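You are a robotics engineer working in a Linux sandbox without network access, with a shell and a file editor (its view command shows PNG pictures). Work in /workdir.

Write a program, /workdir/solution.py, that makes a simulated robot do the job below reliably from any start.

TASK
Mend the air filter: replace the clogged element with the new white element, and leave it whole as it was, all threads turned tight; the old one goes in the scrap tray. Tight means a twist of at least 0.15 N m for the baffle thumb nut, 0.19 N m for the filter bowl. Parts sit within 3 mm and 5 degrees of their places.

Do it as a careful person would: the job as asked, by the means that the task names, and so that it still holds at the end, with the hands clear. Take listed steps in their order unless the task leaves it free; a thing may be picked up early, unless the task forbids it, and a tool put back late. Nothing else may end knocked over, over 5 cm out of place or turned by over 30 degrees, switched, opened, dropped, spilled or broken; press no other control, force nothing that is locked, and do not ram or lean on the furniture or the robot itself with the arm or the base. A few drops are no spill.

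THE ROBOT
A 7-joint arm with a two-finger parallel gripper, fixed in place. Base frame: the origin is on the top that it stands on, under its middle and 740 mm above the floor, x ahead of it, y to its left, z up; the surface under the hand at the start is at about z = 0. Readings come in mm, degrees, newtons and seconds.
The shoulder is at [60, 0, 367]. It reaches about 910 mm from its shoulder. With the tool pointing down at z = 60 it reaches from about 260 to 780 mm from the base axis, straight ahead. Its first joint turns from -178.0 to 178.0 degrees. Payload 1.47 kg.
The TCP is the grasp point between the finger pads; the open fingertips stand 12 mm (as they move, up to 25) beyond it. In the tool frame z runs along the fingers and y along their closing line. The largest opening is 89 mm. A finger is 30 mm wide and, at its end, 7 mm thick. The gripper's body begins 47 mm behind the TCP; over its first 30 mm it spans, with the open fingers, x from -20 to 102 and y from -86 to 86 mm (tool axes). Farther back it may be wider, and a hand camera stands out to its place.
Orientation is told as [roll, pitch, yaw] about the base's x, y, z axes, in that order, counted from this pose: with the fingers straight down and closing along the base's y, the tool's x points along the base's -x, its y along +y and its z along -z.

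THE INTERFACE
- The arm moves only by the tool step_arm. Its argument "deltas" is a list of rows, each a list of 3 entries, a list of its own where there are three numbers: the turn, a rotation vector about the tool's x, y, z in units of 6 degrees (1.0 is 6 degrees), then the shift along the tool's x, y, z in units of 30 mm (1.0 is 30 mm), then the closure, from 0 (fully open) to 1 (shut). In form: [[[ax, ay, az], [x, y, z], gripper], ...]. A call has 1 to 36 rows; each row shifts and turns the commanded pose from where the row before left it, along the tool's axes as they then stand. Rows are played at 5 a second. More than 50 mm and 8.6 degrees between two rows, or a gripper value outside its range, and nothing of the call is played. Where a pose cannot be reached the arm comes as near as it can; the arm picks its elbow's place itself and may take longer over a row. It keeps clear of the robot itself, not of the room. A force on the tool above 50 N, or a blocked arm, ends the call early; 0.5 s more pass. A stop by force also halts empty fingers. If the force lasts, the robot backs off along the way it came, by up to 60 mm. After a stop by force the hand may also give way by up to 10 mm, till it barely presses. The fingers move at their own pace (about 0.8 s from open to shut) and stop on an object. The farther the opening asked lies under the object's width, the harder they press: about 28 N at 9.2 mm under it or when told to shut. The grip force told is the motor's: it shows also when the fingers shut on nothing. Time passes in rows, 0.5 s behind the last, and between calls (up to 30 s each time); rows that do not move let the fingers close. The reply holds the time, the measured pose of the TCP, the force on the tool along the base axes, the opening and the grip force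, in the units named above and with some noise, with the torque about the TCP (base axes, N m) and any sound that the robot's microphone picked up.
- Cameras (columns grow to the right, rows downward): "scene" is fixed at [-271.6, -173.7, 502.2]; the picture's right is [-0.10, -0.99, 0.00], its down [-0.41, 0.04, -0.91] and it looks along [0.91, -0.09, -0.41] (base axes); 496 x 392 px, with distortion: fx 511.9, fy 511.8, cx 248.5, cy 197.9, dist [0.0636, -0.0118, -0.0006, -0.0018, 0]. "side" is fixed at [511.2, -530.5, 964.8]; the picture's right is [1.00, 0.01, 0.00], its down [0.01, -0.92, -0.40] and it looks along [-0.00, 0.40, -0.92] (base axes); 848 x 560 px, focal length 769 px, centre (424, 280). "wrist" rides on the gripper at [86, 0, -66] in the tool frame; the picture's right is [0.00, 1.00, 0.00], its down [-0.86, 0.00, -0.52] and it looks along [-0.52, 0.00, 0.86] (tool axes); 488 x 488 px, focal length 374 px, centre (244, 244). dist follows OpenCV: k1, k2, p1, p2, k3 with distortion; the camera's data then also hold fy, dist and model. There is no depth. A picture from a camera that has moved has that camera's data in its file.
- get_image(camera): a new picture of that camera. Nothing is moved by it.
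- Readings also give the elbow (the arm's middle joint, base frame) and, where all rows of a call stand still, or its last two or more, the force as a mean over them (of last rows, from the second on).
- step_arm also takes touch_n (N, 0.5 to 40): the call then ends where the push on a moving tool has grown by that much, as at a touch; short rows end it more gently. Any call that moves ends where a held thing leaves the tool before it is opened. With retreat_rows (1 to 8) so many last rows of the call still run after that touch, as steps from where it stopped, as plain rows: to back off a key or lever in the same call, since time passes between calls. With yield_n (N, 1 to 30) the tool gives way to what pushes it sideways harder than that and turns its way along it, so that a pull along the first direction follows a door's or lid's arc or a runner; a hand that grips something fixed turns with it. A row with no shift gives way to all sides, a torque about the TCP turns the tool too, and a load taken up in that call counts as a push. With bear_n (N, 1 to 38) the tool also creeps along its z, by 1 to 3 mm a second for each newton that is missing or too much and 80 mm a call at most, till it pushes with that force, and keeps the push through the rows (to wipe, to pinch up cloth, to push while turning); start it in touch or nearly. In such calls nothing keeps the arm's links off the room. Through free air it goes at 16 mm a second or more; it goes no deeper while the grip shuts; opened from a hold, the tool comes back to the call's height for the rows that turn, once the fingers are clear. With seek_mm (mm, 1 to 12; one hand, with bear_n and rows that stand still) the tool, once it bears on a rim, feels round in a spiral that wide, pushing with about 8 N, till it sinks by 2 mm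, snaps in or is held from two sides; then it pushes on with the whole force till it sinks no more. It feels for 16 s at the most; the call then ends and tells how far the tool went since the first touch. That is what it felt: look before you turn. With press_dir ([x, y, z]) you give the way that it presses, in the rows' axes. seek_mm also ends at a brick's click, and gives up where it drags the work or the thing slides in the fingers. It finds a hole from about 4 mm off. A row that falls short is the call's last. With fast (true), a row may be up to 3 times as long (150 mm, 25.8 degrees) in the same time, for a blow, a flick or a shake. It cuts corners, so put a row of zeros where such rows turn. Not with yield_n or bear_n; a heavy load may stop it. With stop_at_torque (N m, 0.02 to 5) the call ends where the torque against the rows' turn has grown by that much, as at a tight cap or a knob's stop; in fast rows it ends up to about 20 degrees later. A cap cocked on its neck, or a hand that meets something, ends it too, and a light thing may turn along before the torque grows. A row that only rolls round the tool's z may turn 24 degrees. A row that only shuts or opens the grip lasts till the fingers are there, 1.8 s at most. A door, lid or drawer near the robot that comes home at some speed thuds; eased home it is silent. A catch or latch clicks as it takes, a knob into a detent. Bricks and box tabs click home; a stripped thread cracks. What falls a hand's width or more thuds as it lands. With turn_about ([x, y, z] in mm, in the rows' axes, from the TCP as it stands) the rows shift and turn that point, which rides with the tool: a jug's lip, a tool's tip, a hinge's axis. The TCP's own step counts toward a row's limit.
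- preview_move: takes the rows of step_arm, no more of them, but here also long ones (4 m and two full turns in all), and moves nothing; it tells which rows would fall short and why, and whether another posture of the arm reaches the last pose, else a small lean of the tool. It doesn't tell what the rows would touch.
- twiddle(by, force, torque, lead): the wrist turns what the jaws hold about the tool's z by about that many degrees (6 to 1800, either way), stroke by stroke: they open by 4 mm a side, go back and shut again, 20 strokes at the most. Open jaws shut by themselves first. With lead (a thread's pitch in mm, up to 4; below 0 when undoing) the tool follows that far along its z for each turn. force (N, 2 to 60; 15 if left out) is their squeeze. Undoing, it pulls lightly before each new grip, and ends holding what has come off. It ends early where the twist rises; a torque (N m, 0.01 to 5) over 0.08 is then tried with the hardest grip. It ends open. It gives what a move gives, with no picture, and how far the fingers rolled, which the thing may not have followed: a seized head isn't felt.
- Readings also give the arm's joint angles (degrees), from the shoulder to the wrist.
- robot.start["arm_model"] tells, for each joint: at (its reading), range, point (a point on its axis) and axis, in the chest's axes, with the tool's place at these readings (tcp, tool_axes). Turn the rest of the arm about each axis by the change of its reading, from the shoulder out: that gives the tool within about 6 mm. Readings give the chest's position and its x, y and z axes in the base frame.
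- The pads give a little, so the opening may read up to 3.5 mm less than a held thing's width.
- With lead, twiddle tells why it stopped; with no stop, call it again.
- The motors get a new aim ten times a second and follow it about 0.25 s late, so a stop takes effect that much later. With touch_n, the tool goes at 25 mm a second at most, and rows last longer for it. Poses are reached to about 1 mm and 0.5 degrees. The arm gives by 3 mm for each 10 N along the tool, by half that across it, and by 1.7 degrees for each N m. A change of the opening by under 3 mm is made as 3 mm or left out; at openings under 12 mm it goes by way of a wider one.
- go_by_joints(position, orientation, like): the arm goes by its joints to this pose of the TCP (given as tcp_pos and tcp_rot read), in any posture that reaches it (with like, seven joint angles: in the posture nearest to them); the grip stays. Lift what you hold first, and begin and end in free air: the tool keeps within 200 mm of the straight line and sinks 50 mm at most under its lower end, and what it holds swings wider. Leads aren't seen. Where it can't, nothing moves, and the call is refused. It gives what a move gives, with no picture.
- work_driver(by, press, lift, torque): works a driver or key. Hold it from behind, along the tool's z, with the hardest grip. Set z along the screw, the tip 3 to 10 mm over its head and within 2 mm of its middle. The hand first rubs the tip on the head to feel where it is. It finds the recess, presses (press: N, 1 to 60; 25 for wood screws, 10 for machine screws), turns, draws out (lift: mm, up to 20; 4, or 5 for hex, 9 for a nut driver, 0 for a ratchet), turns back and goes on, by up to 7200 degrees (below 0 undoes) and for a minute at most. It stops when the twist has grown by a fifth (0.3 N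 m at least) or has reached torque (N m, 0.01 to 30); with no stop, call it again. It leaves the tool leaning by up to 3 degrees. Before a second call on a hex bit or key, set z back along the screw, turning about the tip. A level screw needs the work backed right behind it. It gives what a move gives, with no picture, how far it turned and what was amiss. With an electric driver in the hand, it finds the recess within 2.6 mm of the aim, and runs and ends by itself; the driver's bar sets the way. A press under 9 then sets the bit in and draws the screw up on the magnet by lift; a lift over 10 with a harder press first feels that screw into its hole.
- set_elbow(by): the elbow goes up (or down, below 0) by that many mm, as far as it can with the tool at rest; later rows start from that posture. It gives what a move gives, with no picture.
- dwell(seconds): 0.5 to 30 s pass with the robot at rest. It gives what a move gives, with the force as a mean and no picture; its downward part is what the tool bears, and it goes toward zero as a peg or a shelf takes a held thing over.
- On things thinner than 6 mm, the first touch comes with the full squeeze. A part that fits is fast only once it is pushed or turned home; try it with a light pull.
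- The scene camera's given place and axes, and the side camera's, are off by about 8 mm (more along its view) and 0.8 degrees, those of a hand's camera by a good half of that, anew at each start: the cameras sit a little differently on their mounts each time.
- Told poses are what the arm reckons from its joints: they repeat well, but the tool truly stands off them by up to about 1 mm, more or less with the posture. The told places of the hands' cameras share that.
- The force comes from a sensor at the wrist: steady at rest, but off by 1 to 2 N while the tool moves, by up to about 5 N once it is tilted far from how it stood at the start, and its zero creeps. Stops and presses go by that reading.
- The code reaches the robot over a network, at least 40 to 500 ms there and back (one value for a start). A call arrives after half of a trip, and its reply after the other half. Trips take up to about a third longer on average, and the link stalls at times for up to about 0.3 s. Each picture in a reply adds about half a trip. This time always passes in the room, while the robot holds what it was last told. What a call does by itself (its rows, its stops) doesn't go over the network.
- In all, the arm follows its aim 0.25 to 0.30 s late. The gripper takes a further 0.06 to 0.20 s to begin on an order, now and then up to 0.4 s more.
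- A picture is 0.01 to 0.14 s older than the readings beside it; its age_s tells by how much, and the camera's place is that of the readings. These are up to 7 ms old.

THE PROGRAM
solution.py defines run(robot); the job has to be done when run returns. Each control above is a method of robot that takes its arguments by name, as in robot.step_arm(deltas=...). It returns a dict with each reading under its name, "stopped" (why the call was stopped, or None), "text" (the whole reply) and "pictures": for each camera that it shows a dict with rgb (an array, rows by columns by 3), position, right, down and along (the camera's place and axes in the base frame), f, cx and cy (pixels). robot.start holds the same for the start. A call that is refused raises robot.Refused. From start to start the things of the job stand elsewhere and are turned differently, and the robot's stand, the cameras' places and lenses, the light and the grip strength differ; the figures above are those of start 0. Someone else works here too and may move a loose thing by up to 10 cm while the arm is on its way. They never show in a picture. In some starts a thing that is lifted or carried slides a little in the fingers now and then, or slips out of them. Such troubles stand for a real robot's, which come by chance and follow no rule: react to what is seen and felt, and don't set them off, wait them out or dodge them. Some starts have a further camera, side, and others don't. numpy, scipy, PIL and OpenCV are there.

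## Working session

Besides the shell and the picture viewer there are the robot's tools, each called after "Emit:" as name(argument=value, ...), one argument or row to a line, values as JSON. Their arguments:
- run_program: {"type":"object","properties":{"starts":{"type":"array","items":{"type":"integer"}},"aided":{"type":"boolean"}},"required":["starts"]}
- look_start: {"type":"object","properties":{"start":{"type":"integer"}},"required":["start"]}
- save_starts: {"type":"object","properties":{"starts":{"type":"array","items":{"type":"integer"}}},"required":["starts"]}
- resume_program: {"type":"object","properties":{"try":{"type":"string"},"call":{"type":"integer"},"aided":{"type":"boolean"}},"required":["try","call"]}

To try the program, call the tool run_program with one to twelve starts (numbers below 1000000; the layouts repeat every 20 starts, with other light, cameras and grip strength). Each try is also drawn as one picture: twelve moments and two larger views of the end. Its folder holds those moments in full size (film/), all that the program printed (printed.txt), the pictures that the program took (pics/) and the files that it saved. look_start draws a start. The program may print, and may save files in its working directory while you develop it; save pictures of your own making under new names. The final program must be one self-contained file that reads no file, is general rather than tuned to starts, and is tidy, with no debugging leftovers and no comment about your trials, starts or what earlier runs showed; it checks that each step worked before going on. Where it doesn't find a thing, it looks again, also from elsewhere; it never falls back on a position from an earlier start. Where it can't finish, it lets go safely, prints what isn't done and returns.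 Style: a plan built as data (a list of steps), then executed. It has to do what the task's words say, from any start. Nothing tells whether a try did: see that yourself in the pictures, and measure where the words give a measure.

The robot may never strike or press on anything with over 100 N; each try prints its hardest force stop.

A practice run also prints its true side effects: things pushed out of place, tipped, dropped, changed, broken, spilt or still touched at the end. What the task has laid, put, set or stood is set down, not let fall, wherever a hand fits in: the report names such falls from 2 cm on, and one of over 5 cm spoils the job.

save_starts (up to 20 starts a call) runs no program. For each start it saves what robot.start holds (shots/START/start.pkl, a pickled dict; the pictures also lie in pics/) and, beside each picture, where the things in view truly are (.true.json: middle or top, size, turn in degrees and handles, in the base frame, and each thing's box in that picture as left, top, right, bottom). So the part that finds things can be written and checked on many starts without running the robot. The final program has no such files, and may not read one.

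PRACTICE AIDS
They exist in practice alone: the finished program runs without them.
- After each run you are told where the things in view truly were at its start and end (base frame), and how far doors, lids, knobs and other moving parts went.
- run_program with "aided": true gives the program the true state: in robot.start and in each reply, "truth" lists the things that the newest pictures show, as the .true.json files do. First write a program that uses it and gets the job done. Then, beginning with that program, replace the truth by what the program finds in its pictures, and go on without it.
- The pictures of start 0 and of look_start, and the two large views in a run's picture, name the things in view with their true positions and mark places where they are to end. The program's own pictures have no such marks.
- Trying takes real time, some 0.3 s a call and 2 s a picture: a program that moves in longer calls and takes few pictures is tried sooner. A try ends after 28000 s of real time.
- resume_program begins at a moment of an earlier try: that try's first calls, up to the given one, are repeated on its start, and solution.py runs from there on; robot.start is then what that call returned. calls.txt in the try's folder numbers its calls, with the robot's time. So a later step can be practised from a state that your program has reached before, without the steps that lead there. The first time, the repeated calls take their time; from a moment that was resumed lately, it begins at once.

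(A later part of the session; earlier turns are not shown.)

View /workdir/pics/m.png

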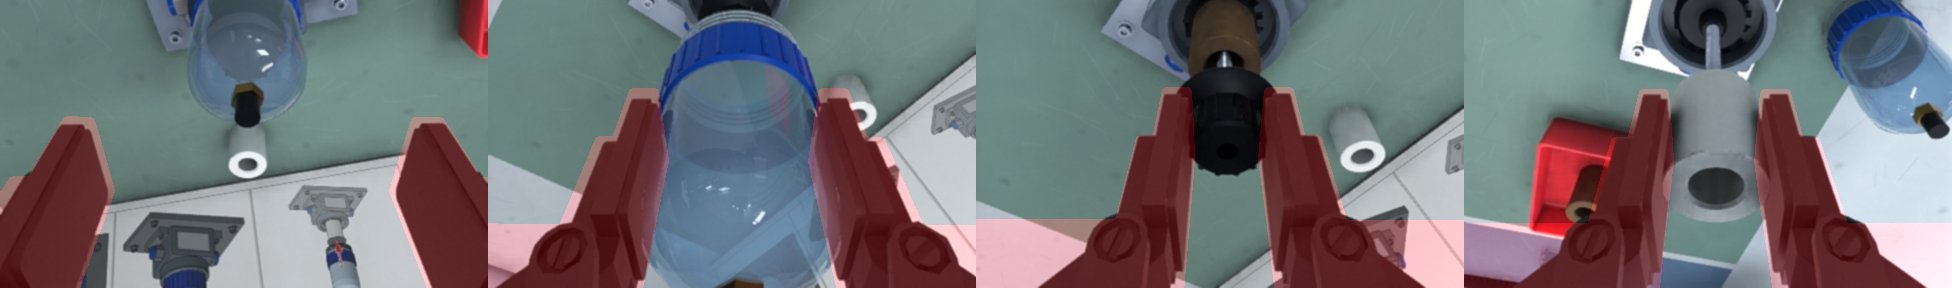

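```bash
cd /workdir && ls dev runs && cat dev/build.sh && cat dev/p1_world.py
```

```text
dev:
P.pkl
build.sh
core0.py
hooks.py
lib0.py
lib1.py
meas.py
meas2.py
mont.py
p1_world.py
p2_vision.py
p3_arm.py
p4_job.py
sol.py
t1.py
t2.py

runs:
002_start0
003_start0
004_start0
005_start0
006_start0
007_start0
008_start0
009_start0
#!/bin/bash
cd /workdir; cat dev/p1_world.py dev/p2_vision.py dev/p3_arm.py dev/p4_job.py > solution.py; cp solution.py dev/sol.py
[ "$1" = dev ] && cat dev/hooks.py >> solution.py
[ -n "$2" ] && cat $2 >> solution.py
python3 -c "import ast;ast.parse(open('solution.py').read())"; wc -l dev/sol.py
"""Replace the element of a bench-mounted air filter.

The bowl and the thumb nut are unscrewed and parked, the clogged element goes
into the scrap tray, the white one goes on the stud, and nut and bowl are
screwed back to a measured torque. Things are found by fitting their outlines
to the hand camera's pictures. Lengths are in mm, angles in degrees.
"""
from dataclasses import dataclass, field

import cv2
import numpy as np
from scipy.optimize import least_squares
from scipy.spatial import ConvexHull
from scipy.spatial.transform import Rotation


class Mishap(Exception):
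    """A step did not go as it should; it may be tried again."""


# ---------------------------------------------------------------- geometry

UP = np.array([0.0, 0.0, 1.0])


def rotation(roll=0.0, pitch=0.0, yaw=0.0):
    return Rotation.from_euler("xyz", [roll, pitch, yaw], degrees=True).as_matrix()


def at_height(point, z):
    return np.array([point[0], point[1], z], float)


def apart(a, b):
    """Distance between two points as seen from above."""
    return float(np.hypot(a[0] - b[0], a[1] - b[1]))


def bearing(vector):
    return float(np.degrees(np.arctan2(vector[1], vector[0])))


def grid(xs, ys, zs):
    """All points with these coordinates; pairs of values give a box's corners."""
    return np.stack(np.meshgrid(xs, ys, zs), -1).reshape(-1, 3).astype(float)


def lathe(*profile, sides=40):
    """Points on circles round the z axis, one circle for each (radius, z)."""
    a = np.linspace(0, 2 * np.pi, sides, endpoint=False)
    return np.vstack([np.c_[r * np.cos(a), r * np.sin(a), np.full(sides, z)] for r, z in profile])


@dataclass
class Pose:
    """A frame; calling it carries points from that frame into its parent."""
    origin: np.ndarray
    axes: np.ndarray = field(default_factory=lambda: np.eye(3))

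    def __call__(self, points):
        return np.asarray(points) @ self.axes.T + self.origin

    def __matmul__(self, other):
        return Pose(self(other.origin), self.axes @ other.axes)

    def inverse(self):
        return Pose(-self.origin @ self.axes, self.axes.T)

    def moved(self, shift, turn=(0, 0, 0), pivot=(0, 0, 0)):
        """Shifted, and turned by a rotation vector about one of its own points."""
        axes = Rotation.from_rotvec(np.array(turn, float), degrees=True).as_matrix() @ self.axes
        return Pose(self(pivot) + shift - axes @ pivot, axes)

    @property
    def tilt(self):
        return float(np.degrees(np.arccos(np.clip(self.axes[2, 2], -1, 1))))


# ---------------------------------------------------------------- the things

@dataclass(eq=False)
class Outline:
    """A convex solid that stands out from its surroundings in one tone."""
    solid: np.ndarray
    tone: str
    sign: int = 1               # 1: more of the tone inside, -1: less, 0: either
    behind: np.ndarray = None   # a solid that hides the outline
    within: np.ndarray = None   # a solid against which alone it shows
    facing: int = 0             # for a flat outline, the side (in z) from which it shows


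@dataclass(eq=False)
class Part:
    """A round part; its origin is the middle of its foot and z is its axis."""
    name: str
    outlines: list
    body: np.ndarray
    height: float
    mark: float                 # height of the patch by which it is first noticed
    mark_size: float
    width: float                # where it is gripped
    grip: float                 # height of the TCP over the foot
    seat: float                 # height of the foot in the whole filter
    mouth: float                # height of the foot where it can first catch on a rim
    rests: list                 # (tilt, height of the origin) of the ways it can lie
    pitch: float = 0.0
    thread: float = 0.0         # length of the thread
    tight: float = 0.0          # torque that the task asks for, N m


def element(name, *outlines):
    body = lathe((15, 0), (15, 36))
    bores = [Outline(lathe((7.6, z)), "light", -1, facing=side) for z, side in ((36, 1), (0, -1))]
    return Part(name, [*outlines, *bores], body, height=36, mark=26, mark_size=30, width=30,
                grip=38, seat=54, mouth=103, rests=[(0, 0), (90, 15)])


COLLAR = lathe((26.9, 14.3), (26.9, 34.8))
GLASS = lathe((25, 34.8), (25, 70), (19, 81), (7, 86))
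NIPPLE = lathe((4.3, 90), (4.3, 98.6))
HEXAGON = lathe((6.5, 85), (6.5, 91))
FLANGE = lathe((18.3, 0), (18.3, 1.4), (12, 6))
KNOB = lathe((12.2, 6), (12.2, 18), (11.2, 19.2))
PLATE = grid((-70, 70), (-45, 45), (0, 8))
HEAD = grid((-34, 34), (-34, 34), (8, 58))
PORTS = grid((-48, 48), (-26, 26), (8, 38))
TRAY = grid((-55, 55), (-45, 45), (0, 30))
TRAY_WALLS = ([grid((50 * s, 55 * s), (-45, 45), (0, 30)) for s in (-1, 1)]
              + [grid((-55, 55), (40 * s, 45 * s), (0, 30)) for s in (-1, 1)])
TRAY_FLOOR = 4.0
PLATE_TOP = 8.0
STUD_TOP = 103.0

BOWL = Part("filter bowl",
            [Outline(COLLAR, "blue", behind=GLASS), Outline(GLASS, "blue", -1, within=COLLAR),
             Outline(NIPPLE, "light", -1, behind=HEXAGON)],
            np.vstack([lathe((25, 0)), COLLAR, GLASS, NIPPLE]), height=98, mark=25, mark_size=30,
            width=50, grip=60, seat=46, mouth=58, rests=[(0, 0), (93, 29)],
            pitch=3.0, thread=6.2, tight=0.19)
NUT = Part("baffle thumb nut",
           [Outline(FLANGE, "light", -1, behind=KNOB), Outline(KNOB, "light", -1, behind=FLANGE)],
           np.vstack([FLANGE, KNOB]), height=19, mark=8, mark_size=34, width=24.5, grip=31.5,
           seat=90, mouth=103, rests=[(0, 0), (110, 17.8), (180, 19.2)],
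           pitch=1.0, thread=6.3, tight=0.15)
OLD = element("clogged element", Outline(lathe((15, 0), (15, 36)), "brown"))
NEW = element("white element", Outline(lathe((15, 36)), "light", facing=1),
              Outline(lathe((15, 0), (15, 36)), "pale", 0))

FILTER_OUTLINES = [Outline(PLATE - BOWL.seat * UP, "green", -1,
                           behind=np.vstack([HEAD - BOWL.seat * UP, BOWL.body])), *BOWL.outlines]
TRAY_OUTLINES = [Outline(TRAY, "red")]

# The leaflet leans back from its foot line, the x axis; its face has dark drawings on paper.
LEAFLET_FACE = Pose(np.zeros(3), rotation(roll=62))
LEAFLET = np.vstack([LEAFLET_FACE(grid((-210, 210), (0, 300), [0])), grid((-210, 210), [195], [0])])
LEAFLET_INK = LEAFLET_FACE(np.vstack([
    grid((-165, -135, -105), (158, 172), [0]), grid((-150, -125), [200], [0]),
    grid((-30, 0, 30), (20, 34), [0]), grid((-10, 12), [65], [0]),
    grid((92, 104, 178, 190), (32, 78), [0])]))
LEAFLET_PAPER = LEAFLET_FACE(np.vstack([
    grid((-195, -175, -85, -72), (15, 50, 90), [0]), grid((-45, 48), (75, 110), [0]),
    grid((-52, 55, 90, 192), (150, 185, 215), [0]), grid((-170, -95, -30, 110), [240], [0]),
    grid((20, 100, 190), [280], [0])]))
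LEAFLET_FRONT = grid(np.linspace(-190, 190, 12), (-8, -16), [0])
```

```bash
cd /workdir && cat dev/p2_vision.py
```

```text
# ---------------------------------------------------------------- pictures

TONES = {
    "light": lambda r, g, b: (r + g + b) / 3,
    "pale": lambda r, g, b: (r + g + b) / 3 + r + b - 2 * g,
    "blue": lambda r, g, b: b - (r + g) / 2,
    "green": lambda r, g, b: 3 * g - 1.5 * (r + b),
    "red": lambda r, g, b: r - (g + b) / 2,
    "brown": lambda r, g, b: 400 * (np.minimum(r, g) - b) / (r + g + b + 30),
    "is mat": lambda r, g, b: (2 * g - r - b) / (r + g + b + 20) > 0.058,
    "is blue": lambda r, g, b: (b - np.maximum(r, g)) / (b + 20) > 0.36,
    "is red": lambda r, g, b: (r - np.maximum(g, b)) / (r + 20) > 0.3,
}
MIN_CONTRAST = 10.0


class View:
    """One picture with its camera. The mount is the camera's error: a shift and a turn."""

    def __init__(self, picture, mount=np.zeros(6)):
        self.rgb = cv2.GaussianBlur(np.asarray(picture["rgb"], np.float32), (0, 0), 0.7)
        axes = np.array([picture[k] for k in ("right", "down", "along")], float).T
        self.told = Pose(np.array(picture["position"], float), axes)
        self.focal = picture["f"]
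        self.centre = np.array([picture["cx"], picture["cy"]]) - 0.5
        self.clear = np.ones(self.rgb.shape[:2], np.float32)
        self.tones = {}
        self.remount(mount)

    def remount(self, mount):
        self.camera = self.told @ Pose(np.zeros(3)).moved(mount[:3], mount[3:])

    def project(self, points):
        local = (points - self.camera.origin) @ self.camera.axes
        return local[..., :2] / np.maximum(local[..., 2:], 5.0) * self.focal + self.centre

    def on_plane(self, pixels, z):
        flat = (np.atleast_2d(pixels) - self.centre) / self.focal
        rays = np.c_[flat, np.ones(len(flat))] @ self.camera.axes.T
        eye = self.camera.origin
        return eye + rays * (z - eye[2]) / np.minimum(rays[:, 2:], -0.02)

    def scale(self, point):
        """Pixels per mm at a point."""
        return self.focal / max((point - self.camera.origin) @ self.camera.axes[:, 2], 20.0)

    def cover(self, solid, grow=0):
        """Mask of the pixels that a convex solid takes up."""
        hull = cv2.convexHull(self.project(solid).round().astype(np.int32))
        mask = cv2.fillConvexPoly(np.zeros_like(self.clear), hull, 1.0)
        return cv2.polylines(mask, [hull], True, 1.0, 2 * grow) if grow else mask

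    def hide(self, solid, grow):
        self.clear *= 1 - self.cover(solid, grow)

    def tone(self, name):
        if name not in self.tones:
            self.tones[name] = TONES[name](*np.moveaxis(self.rgb, 2, 0)).astype(np.float32)
        return self.tones[name]

    def shows(self, pixels):
        return sample(self.clear, pixels) > 0.99

    def read(self, name, points):
        """A tone where these points appear; NaN where they are out of sight."""
        pixels = self.project(points)
        return np.where(self.shows(pixels), sample(self.tone(name), pixels), np.nan)

    def blobs(self, name):
        """The pixels of each patch of a mask, the largest patch first."""
        mask = cv2.morphologyEx(self.tone(name).astype(np.uint8), cv2.MORPH_CLOSE, np.ones((3, 3)))
        _, labels, stats, _ = cv2.connectedComponentsWithStats(mask)
        order = 1 + np.argsort(-stats[1:, cv2.CC_STAT_AREA])[:8]
        return [np.argwhere(labels == i)[:, ::-1] for i in order if stats[i, cv2.CC_STAT_AREA] > 25]


def sample(image, pixels):
    where = np.ascontiguousarray(pixels, np.float32).reshape(len(pixels), -1, 2)
    return cv2.remap(image, where, None, cv2.INTER_LINEAR).reshape(pixels.shape[:-1])


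def mean_seen(values, doubt=1e-6):
    """Mean over the last axis of what is not NaN; doubt pulls sparse means to zero."""
    return np.nansum(values, -1) / (np.isfinite(values).sum(-1) + doubt)


# ---------------------------------------------------------------- fitting outlines

def contour(view, outline, pose):
    """The visible points of an outline, in the thing's frame, with normals in the picture."""
    nothing = np.empty((0, 3)), np.empty((0, 2))
    eye = pose.inverse()(view.camera.origin) - outline.solid.mean(0)
    if outline.facing and outline.facing * eye[2] < 0.25 * np.linalg.norm(eye):
        return nothing
    corners = view.project(pose(outline.solid))
    first = cv2.convexHull(corners.astype(np.float32), returnPoints=False)[:, 0]
    second = np.roll(first, -1)
    sides = corners[second] - corners[first]
    lengths = np.linalg.norm(sides, axis=1) + 1e-9
    ends = np.r_[0, np.cumsum(lengths)]
    along = np.linspace(0, ends[-1], int(np.clip(ends[-1] / 2.5, 12, 120)), endpoint=False)
    k = np.searchsorted(ends, along, "right") - 1
    share = ((along - ends[k]) / lengths[k])[:, None]
    points = outline.solid[first[k]] * (1 - share) + outline.solid[second[k]] * share
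    pixels = view.project(pose(points))
    normals = np.c_[sides[k, 1], -sides[k, 0]] / lengths[k, None]
    normals *= np.sign(((pixels - corners[first].mean(0)) * normals).sum(1))[:, None]
    seen = view.shows(pixels + 2 * normals) & view.shows(pixels - 2 * normals)
    if outline.behind is not None:
        seen &= sample(view.cover(pose(outline.behind)), pixels + 1.5 * normals) < 0.5
    if outline.within is not None:
        seen &= sample(view.cover(pose(outline.within)), pixels + 2.5 * normals) > 0.5
    return points[seen], normals[seen]


def contours(views, outlines, pose):
    for view in views:
        for outline in outlines:
            points, normals = contour(view, outline, pose)
            if len(points):
                yield view, outline, points, normals


def contrast(outline, inside, outside):
    return outline.sign * (inside - outside) if outline.sign else np.abs(inside - outside)


def trace(views, outlines, pose, reach):
    """Edges within reach (mm) of the outlines, and how many points were tried."""
    traces, tried = [], 0
    for view, outline, points, normals in contours(views, outlines, pose):
        pixels = view.project(pose(points))
        span = np.ceil(max(2.0, reach * view.scale(pose(points[0])))) + 1
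        steps = np.arange(-span, span + 0.1, 0.5)
        profile = sample(view.tone(outline.tone), pixels[:, None] + steps[:, None] * normals[:, None])
        drop = contrast(outline, profile[:, :-4], profile[:, 4:])
        best = drop.argmax(1)
        inner = np.clip(best, 1, drop.shape[1] - 2)
        before, peak, after = (drop[np.arange(len(best)), inner + i] for i in (-1, 0, 1))
        offsets = steps[inner + 2] + 0.25 * (before - after) / np.minimum(before - 2 * peak + after, -1e-6)
        good = (best == inner) & (peak > MIN_CONTRAST)
        traces.append((view, points[good], normals[good], (pixels + offsets[:, None] * normals)[good]))
        tried += len(points)
    return traces, tried


def misfit(traces, pose):
    """Distances in pixels from the outlines to their edges."""
    return np.concatenate([[]] + [((view.project(pose(points)) - edges) * normals).sum(1)
                                  for view, points, normals, edges in traces])


def fit(views, outlines, pose_of, spreads, reaches=(4, 2, 1)):
    """Fit the unknowns of pose_of, each zero give or take its spread, to the pictures.

    Returns the unknowns and the share of the outlines that then lies on edges.
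    """
    values = np.zeros(len(spreads))
    for reach in reaches:
        traces, _ = trace(views, outlines, pose_of(values), reach)
        values = least_squares(lambda x: np.r_[misfit(traces, pose_of(x)), x / spreads], values,
                               loss="soft_l1", f_scale=0.4 * reach, max_nfev=12).x
    traces, tried = trace(views, outlines, pose_of(values), 1.5)
    return values, np.sum(np.abs(misfit(traces, pose_of(values))) < 1.3) / max(tried, 40)


def slide(views, outlines, pose, span, step):
    """The level shift of a pose that suits the pictures best, and its score from 0 to 1."""
    offsets = np.arange(-span, span + 0.1, step)
    shifts = grid(offsets, offsets, [0])
    scores, count = np.zeros(len(shifts)), 0
    for view, outline, points, normals in contours(views, outlines, pose):
        points, normals = pose(points[::2]), normals[::2]
        pixels = view.project(points + shifts[:, None])
        gap = normals * max(1.5, 0.8 * step * view.scale(points[0]))
        tone = view.tone(outline.tone)
        drop = contrast(outline, sample(tone, pixels - gap), sample(tone, pixels + gap))
        scores += (np.tanh(drop / 40) * view.shows(pixels + gap) * view.shows(pixels - gap)).sum(1)
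        count += len(points)
    return pose.moved(shifts[scores.argmax()]), scores.max() / max(count, 20)


# ---------------------------------------------------------------- finding things

def on_bench(point):
    return 200 < apart(point, (0, 0)) < 900


def filter_candidates(views):
    """Places where a blue collar seems to stand over the mat, the likeliest first."""
    found = []
    for view in views:
        for blob in view.blobs("is blue"):
            near = view.on_plane(blob.mean(0), BOWL.seat + BOWL.mark)[0]
            if not on_bench(near) or not 150 < len(blob) / view.scale(near) ** 2 < 2500:
                continue
            away = at_height(near - view.camera.origin, 0)
            pose = Pose(at_height(near, BOWL.seat) + 18 * away / np.linalg.norm(away))
            pose, score = slide([view], BOWL.outlines, pose, 21, 3)
            around = lathe((95, 0), sides=24) + at_height(pose.origin, 0)
            score += mean_seen(np.concatenate([v.read("is mat", around) for v in views]), 4)
            found.append((score, pose.origin))
    places = []
    for _, place in sorted(found, key=lambda item: -item[0]):
        if all(apart(place, other) > 70 for other in places):
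            places.append(place)
    return places


def find_filter(views):
    """The pose of the seated bowl, turned as the filter's plate is, or None."""
    for place in filter_candidates(views)[:3]:
        tries = [slide(views, FILTER_OUTLINES, Pose(place, rotation(yaw=yaw)), 12, 4)
                 for yaw in range(0, 180, 6)]
        rough = max(tries, key=lambda item: item[1])[0]
        pose, _, share = calibrate(views, rough, (8, 5, 3, 2))
        if share > 0.5:
            return pose
    return None


def calibrate(views, rough, reaches):
    """Fit the filter's place and the hand camera's mount together."""
    def pose_of(x):
        for view in views:
            view.remount(x[3:])
        return rough.moved((x[0], x[1], 0), (0, 0, x[2]))

    values, share = fit(views, FILTER_OUTLINES, pose_of, [30, 30, 10, 2, 2, 2, 0.3, 0.3, 0.3], reaches)
    return pose_of(values), values[3:], share


def find_tray(views):
    for view in views:
        for blob in view.blobs("is red")[:2]:
            points = view.on_plane(blob, 20)[:, :2].astype(np.float32)
            middle, sides, yaw = cv2.minAreaRect(points)
            if min(sides) < 55 or max(sides) > 170:
                continue
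            tries = [slide(views, TRAY_OUTLINES, Pose(at_height(middle, 0), rotation(yaw=yaw + turn)), 28, 4)
                     for turn in (0, 90)]
            rough = max(tries, key=lambda item: item[1])[0]

            def pose_of(x):
                return rough.moved((x[0], x[1], 0), (0, 0, x[2]))

            values, share = fit(views, TRAY_OUTLINES, pose_of, [30, 30, 30], (10, 5, 2))
            if share > 0.4:
                return pose_of(values)
    return None


def find_leaflet(views, centre):
    """The pose of the leaflet that stands facing this place, or None."""
    marks = np.vstack([LEAFLET_INK, LEAFLET_PAPER, LEAFLET_FRONT])
    cuts = np.cumsum([len(LEAFLET_INK), len(LEAFLET_PAPER)])

    def best_of(yaws, origin, xs, ys):
        best = (-np.inf, None, None)
        for yaw in yaws:
            axes = rotation(yaw=yaw)
            origins = Pose(origin, axes)(grid(xs, ys, [0]))
            points = origins[:, None] + marks @ axes.T
            light, mat = (np.split(np.stack([v.read(name, points) for v in views], 2), cuts, 1)
                          for name in ("light", "is mat"))
            ink, paper, _ = (a.reshape(len(origins), -1) for a in light)
            level = mean_seen(paper)[:, None] + 1
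            score = (mean_seen(np.clip(3 - 4 * ink / level, -1, 1) - 2 * mat[0].reshape(ink.shape), 4)
                     + mean_seen(np.clip(5 * paper / level - 3, -1, 1) - 2 * mat[1].reshape(paper.shape), 4)
                     + mean_seen(mat[2].reshape(len(origins), -1), 4)) / 3
            if score.max() > best[0]:
                best = (score.max(), origins[score.argmax()], yaw)
        return best

    _, origin, yaw = best_of(range(0, 360, 4), at_height(centre, 0),
                             np.arange(-280, 281, 14), np.arange(50, 351, 10))
    score, origin, yaw = best_of(yaw + np.arange(-4, 4.1), origin,
                                 np.arange(-20, 21, 4), np.arange(-12, 13, 2))
    return Pose(origin, rotation(yaw=yaw)) if score > 0.6 else None


def patches(view, part, ignored):
    """Pixels where a patch of the part's tone and size stands out, the clearest first."""
    outline = part.outlines[0]
    tone = view.tone(outline.tone) * outline.sign
    usable = view.clear.copy()
    for solid in ignored:
        usable *= 1 - view.cover(solid)
    size = part.mark_size * view.scale(view.on_plane(view.centre, part.mark)[0])

    def blurred(sigma):
        return cv2.GaussianBlur(tone * usable, (0, 0), sigma) / (cv2.GaussianBlur(usable, (0, 0), sigma) + 1e-4)

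    response = (blurred(0.25 * size) - blurred(0.6 * size)) * usable
    peaks = np.argwhere((response == cv2.dilate(response, np.ones((int(size),) * 2))) & (response > 3))
    return peaks[np.argsort(-response[tuple(peaks.T)])][:8, ::-1]


def resting_poses(part, rests, mark):
    """The ways in which a part can rest with its mark over a point of a surface."""
    for tilt, height in rests:
        for yaw in range(0, 360, 20) if tilt % 180 else [0]:
            axes = rotation(pitch=tilt, yaw=yaw)
            yield Pose(mark + at_height(-part.mark * axes[:, 2], height), axes)


def settle(views, part, rough, rise=1.0, lean=0.5):
    """Fit a part near a rough pose; rise and lean say how far height and tilt may be off."""
    def pose_of(x):
        return rough.moved(x[:3], x[3:], part.mark * UP)

    spin = 15 if 20 < rough.tilt < 160 else 0.01
    values, share = fit(views, part.outlines, pose_of, [10, 10, rise, lean, lean, spin])
    return pose_of(values), share


def find_part(views, part, rests, ground, ignored):
    """The best fit of a loose part in these pictures: its pose and the share that fits."""
    marks, tries = [], []
    for view in views:
        for pixel in patches(view, part, ignored):
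            mark = view.on_plane(pixel, part.mark)[0]
            if on_bench(mark) and all(apart(mark, other) > 12 for other in marks):
                marks.append(mark)
    for mark in marks:
        for pose in resting_poses(part, rests, at_height(mark, ground(mark))):
            tries.append(slide(views, part.outlines, pose, 3 * round(0.18 * part.width), 3))
    tries.sort(key=lambda item: -item[1])
    fits = [settle(views, part, pose) for pose, score in tries[:4] if score > 0.25]
    return max(fits, key=lambda item: item[1], default=(None, 0.0))
```

```bash
cd /workdir && cat dev/p3_arm.py
```

```text
# ---------------------------------------------------------------- the arm

DOWN = np.diag([-1.0, 1.0, -1.0])
SHOULDER = np.array([60.0, 0.0, 367.0])
FULL_OPENING = 88.9
WRIST_SWING = 120.0     # the last joint stays within this of its middle
ROWS_PER_CALL = 36


@dataclass
class Aim:
    """A pose of the tool. Its yaw is not wrapped, so it also tells how the wrist is wound."""
    point: np.ndarray
    yaw: float
    pitch: float = 0.0
    roll: float = 0.0

    @staticmethod
    def at(point, wrist=0.0, pitch=0.0):
        return Aim(np.array(point, float), bearing(point - SHOULDER) + 180 - wrist, pitch)

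    @property
    def wrist(self):
        return Aim.at(self.point).yaw - self.yaw

    @property
    def pose(self):
        return Pose(self.point, rotation(self.roll, self.pitch, self.yaw) @ DOWN)

    @property
    def angles(self):
        return np.array([self.yaw, self.pitch, self.roll])

    def with_height(self, z):
        return Aim(at_height(self.point, z), self.yaw, self.pitch)

    def raised(self, by):
        return self.with_height(self.point[2] + by)

    def toward(self, other, share):
        return Aim(self.point + share * (other.point - self.point),
                   *(self.angles + share * (other.angles - self.angles)))


def fingertip(opening):
    """How far the fingertips stand beyond the TCP; they swing on 55 mm links."""
    return np.sqrt(55.0 ** 2 - (opening / 2 - 9.0) ** 2) - 30.0


def finger_solids(opening):
    """Pads, fingers and knuckles in the tool's frame."""
    tip, gap = fingertip(opening), opening / 2
    return [grid((-half, 0, half), (side * (gap + inner), side * (gap + outer)), (tip - near, tip - far))
            for half, inner, outer, near, far in ((15, 0, 7, 0, 20), (15, 0, 11, 20, 45), (17, 3, 42, 45, 95))
            for side in (-1, 1)]


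HAND_BODY = np.vstack([
    grid((-20, 0, 20), (-50, -25, 25, 50), [-47]), grid((68, 86, 104), (-17, 17), (-47, -85)),
    grid((-65, -40), (-20, 20), (-70, -140)), lathe((50, -110), (50, -180), (55, -260), sides=12)])


class Arm:
    """Moves the tool from aim to aim and keeps track of the commanded pose."""

    def __init__(self, robot):
        self.robot = robot
        self.reading = robot.start
        self.aim = self.measured
        self.closure = float(np.clip(1 - self.width / FULL_OPENING, 0, 1))

    @property
    def measured(self):
        point = np.array(self.reading["tcp_pos"], float)
        roll, pitch, yaw = self.reading["tcp_rot"]
        wound = Aim.at(point, self.reading["joint angles"][6]).yaw
        return Aim(point, yaw + 360 * round((wound - yaw) / 360), pitch, roll)

    @property
    def width(self):
        return self.reading["width"]

    @property
    def twist(self):
        """Torque against a clockwise turn, seen from above."""
        return self.reading["wrist_torque"][2]

    def rows(self, start, goal, speed, turn_speed):
        """Rows along a straight line; speeds are per second."""
        turn = goal.angles - start.angles
        leaning = np.abs(np.r_[start.angles[1:], goal.angles[1:]]).max() > 1e-6
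        if leaning or apart(start.point, goal.point) > 1e-6 or abs(goal.point[2] - start.point[2]) > 3:
            turn_speed = min(turn_speed, 41)
        seconds = max(np.linalg.norm(goal.point - start.point) / speed, np.linalg.norm(turn) / turn_speed)
        count = max(1, int(np.ceil(5 * seconds)))
        poses = [start.toward(goal, i / count).pose for i in range(count + 1)]
        steps = [a.inverse() @ b for a, b in zip(poses, poses[1:])]
        return [[(Rotation.from_matrix(step.axes).as_rotvec(degrees=True) / 6).tolist(),
                 (step.origin / 30).tolist(), self.closure] for step in steps]

    def still_rows(self, count):
        return [[[0, 0, 0], [0, 0, 0], self.closure]] * count

    def play(self, goals, speed, turn_speed=115, **options):
        """Go through the aims; tells why the arm stopped early, if it did."""
        rows = []
        for start, goal in zip([self.aim, *goals], goals):
            rows += self.still_rows(1 if rows else 0) + self.rows(start, goal, speed, turn_speed)
        for i in range(0, len(rows), ROWS_PER_CALL):
            self.reading = self.robot.step_arm(deltas=rows[i:i + ROWS_PER_CALL], **options)
            if self.reading["stopped"]:
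                break
        self.aim, actual = goals[-1], self.measured
        if "bear_n" in options or "touch_n" in options and self.reading["stopped"]:
            self.aim = self.aim.with_height(actual.point[2])
        if not self.is_at(self.aim) or self.reading["stopped"] and "touch_n" not in options:
            self.aim = actual
        return self.reading["stopped"]

    def is_at(self, aim):
        actual = self.measured
        return np.linalg.norm(actual.point - aim.point) < 3 and np.abs(actual.angles - aim.angles).max() < 2.5

    def move(self, *goals, speed=200, turn_speed=115):
        stopped = self.play(goals, speed, turn_speed)
        if stopped or not self.is_at(goals[-1]):
            raise Mishap(f"the arm did not get there ({stopped or 'out of reach'})")

    def feel(self, goal, force, speed=25):
        """Move up or down until the tool meets something; tells whether it did."""
        return bool(self.play([goal], speed, touch_n=force))

    def trim(self):
        """In free air, draw the idea of the commanded pose toward the measured one."""
        self.aim = self.aim.toward(self.measured, 0.3)

    def press(self, force, **options):
        self.reading = self.robot.step_arm(deltas=self.still_rows(6), bear_n=force, **options)
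        self.aim = self.measured if options else self.aim.with_height(self.measured.point[2])

    def open_to(self, width):
        self.closure = float(np.clip(1 - width / FULL_OPENING, 0, 1))
        self.reading = self.robot.step_arm(deltas=self.still_rows(1))

    def unfold(self, aim):
        """Go to an aim in free air, ending with the elbow up."""
        posture = [bearing(aim.point - SHOULDER), 0, 0, 105, 0, 75, aim.wrist]
        try:
            self.reading = self.robot.go_by_joints(
                position=aim.point.tolist(), orientation=[0, 0, (aim.yaw + 180) % 360 - 180], like=posture)
            self.aim = self.measured
        except self.robot.Refused:
            self.move(aim)
```

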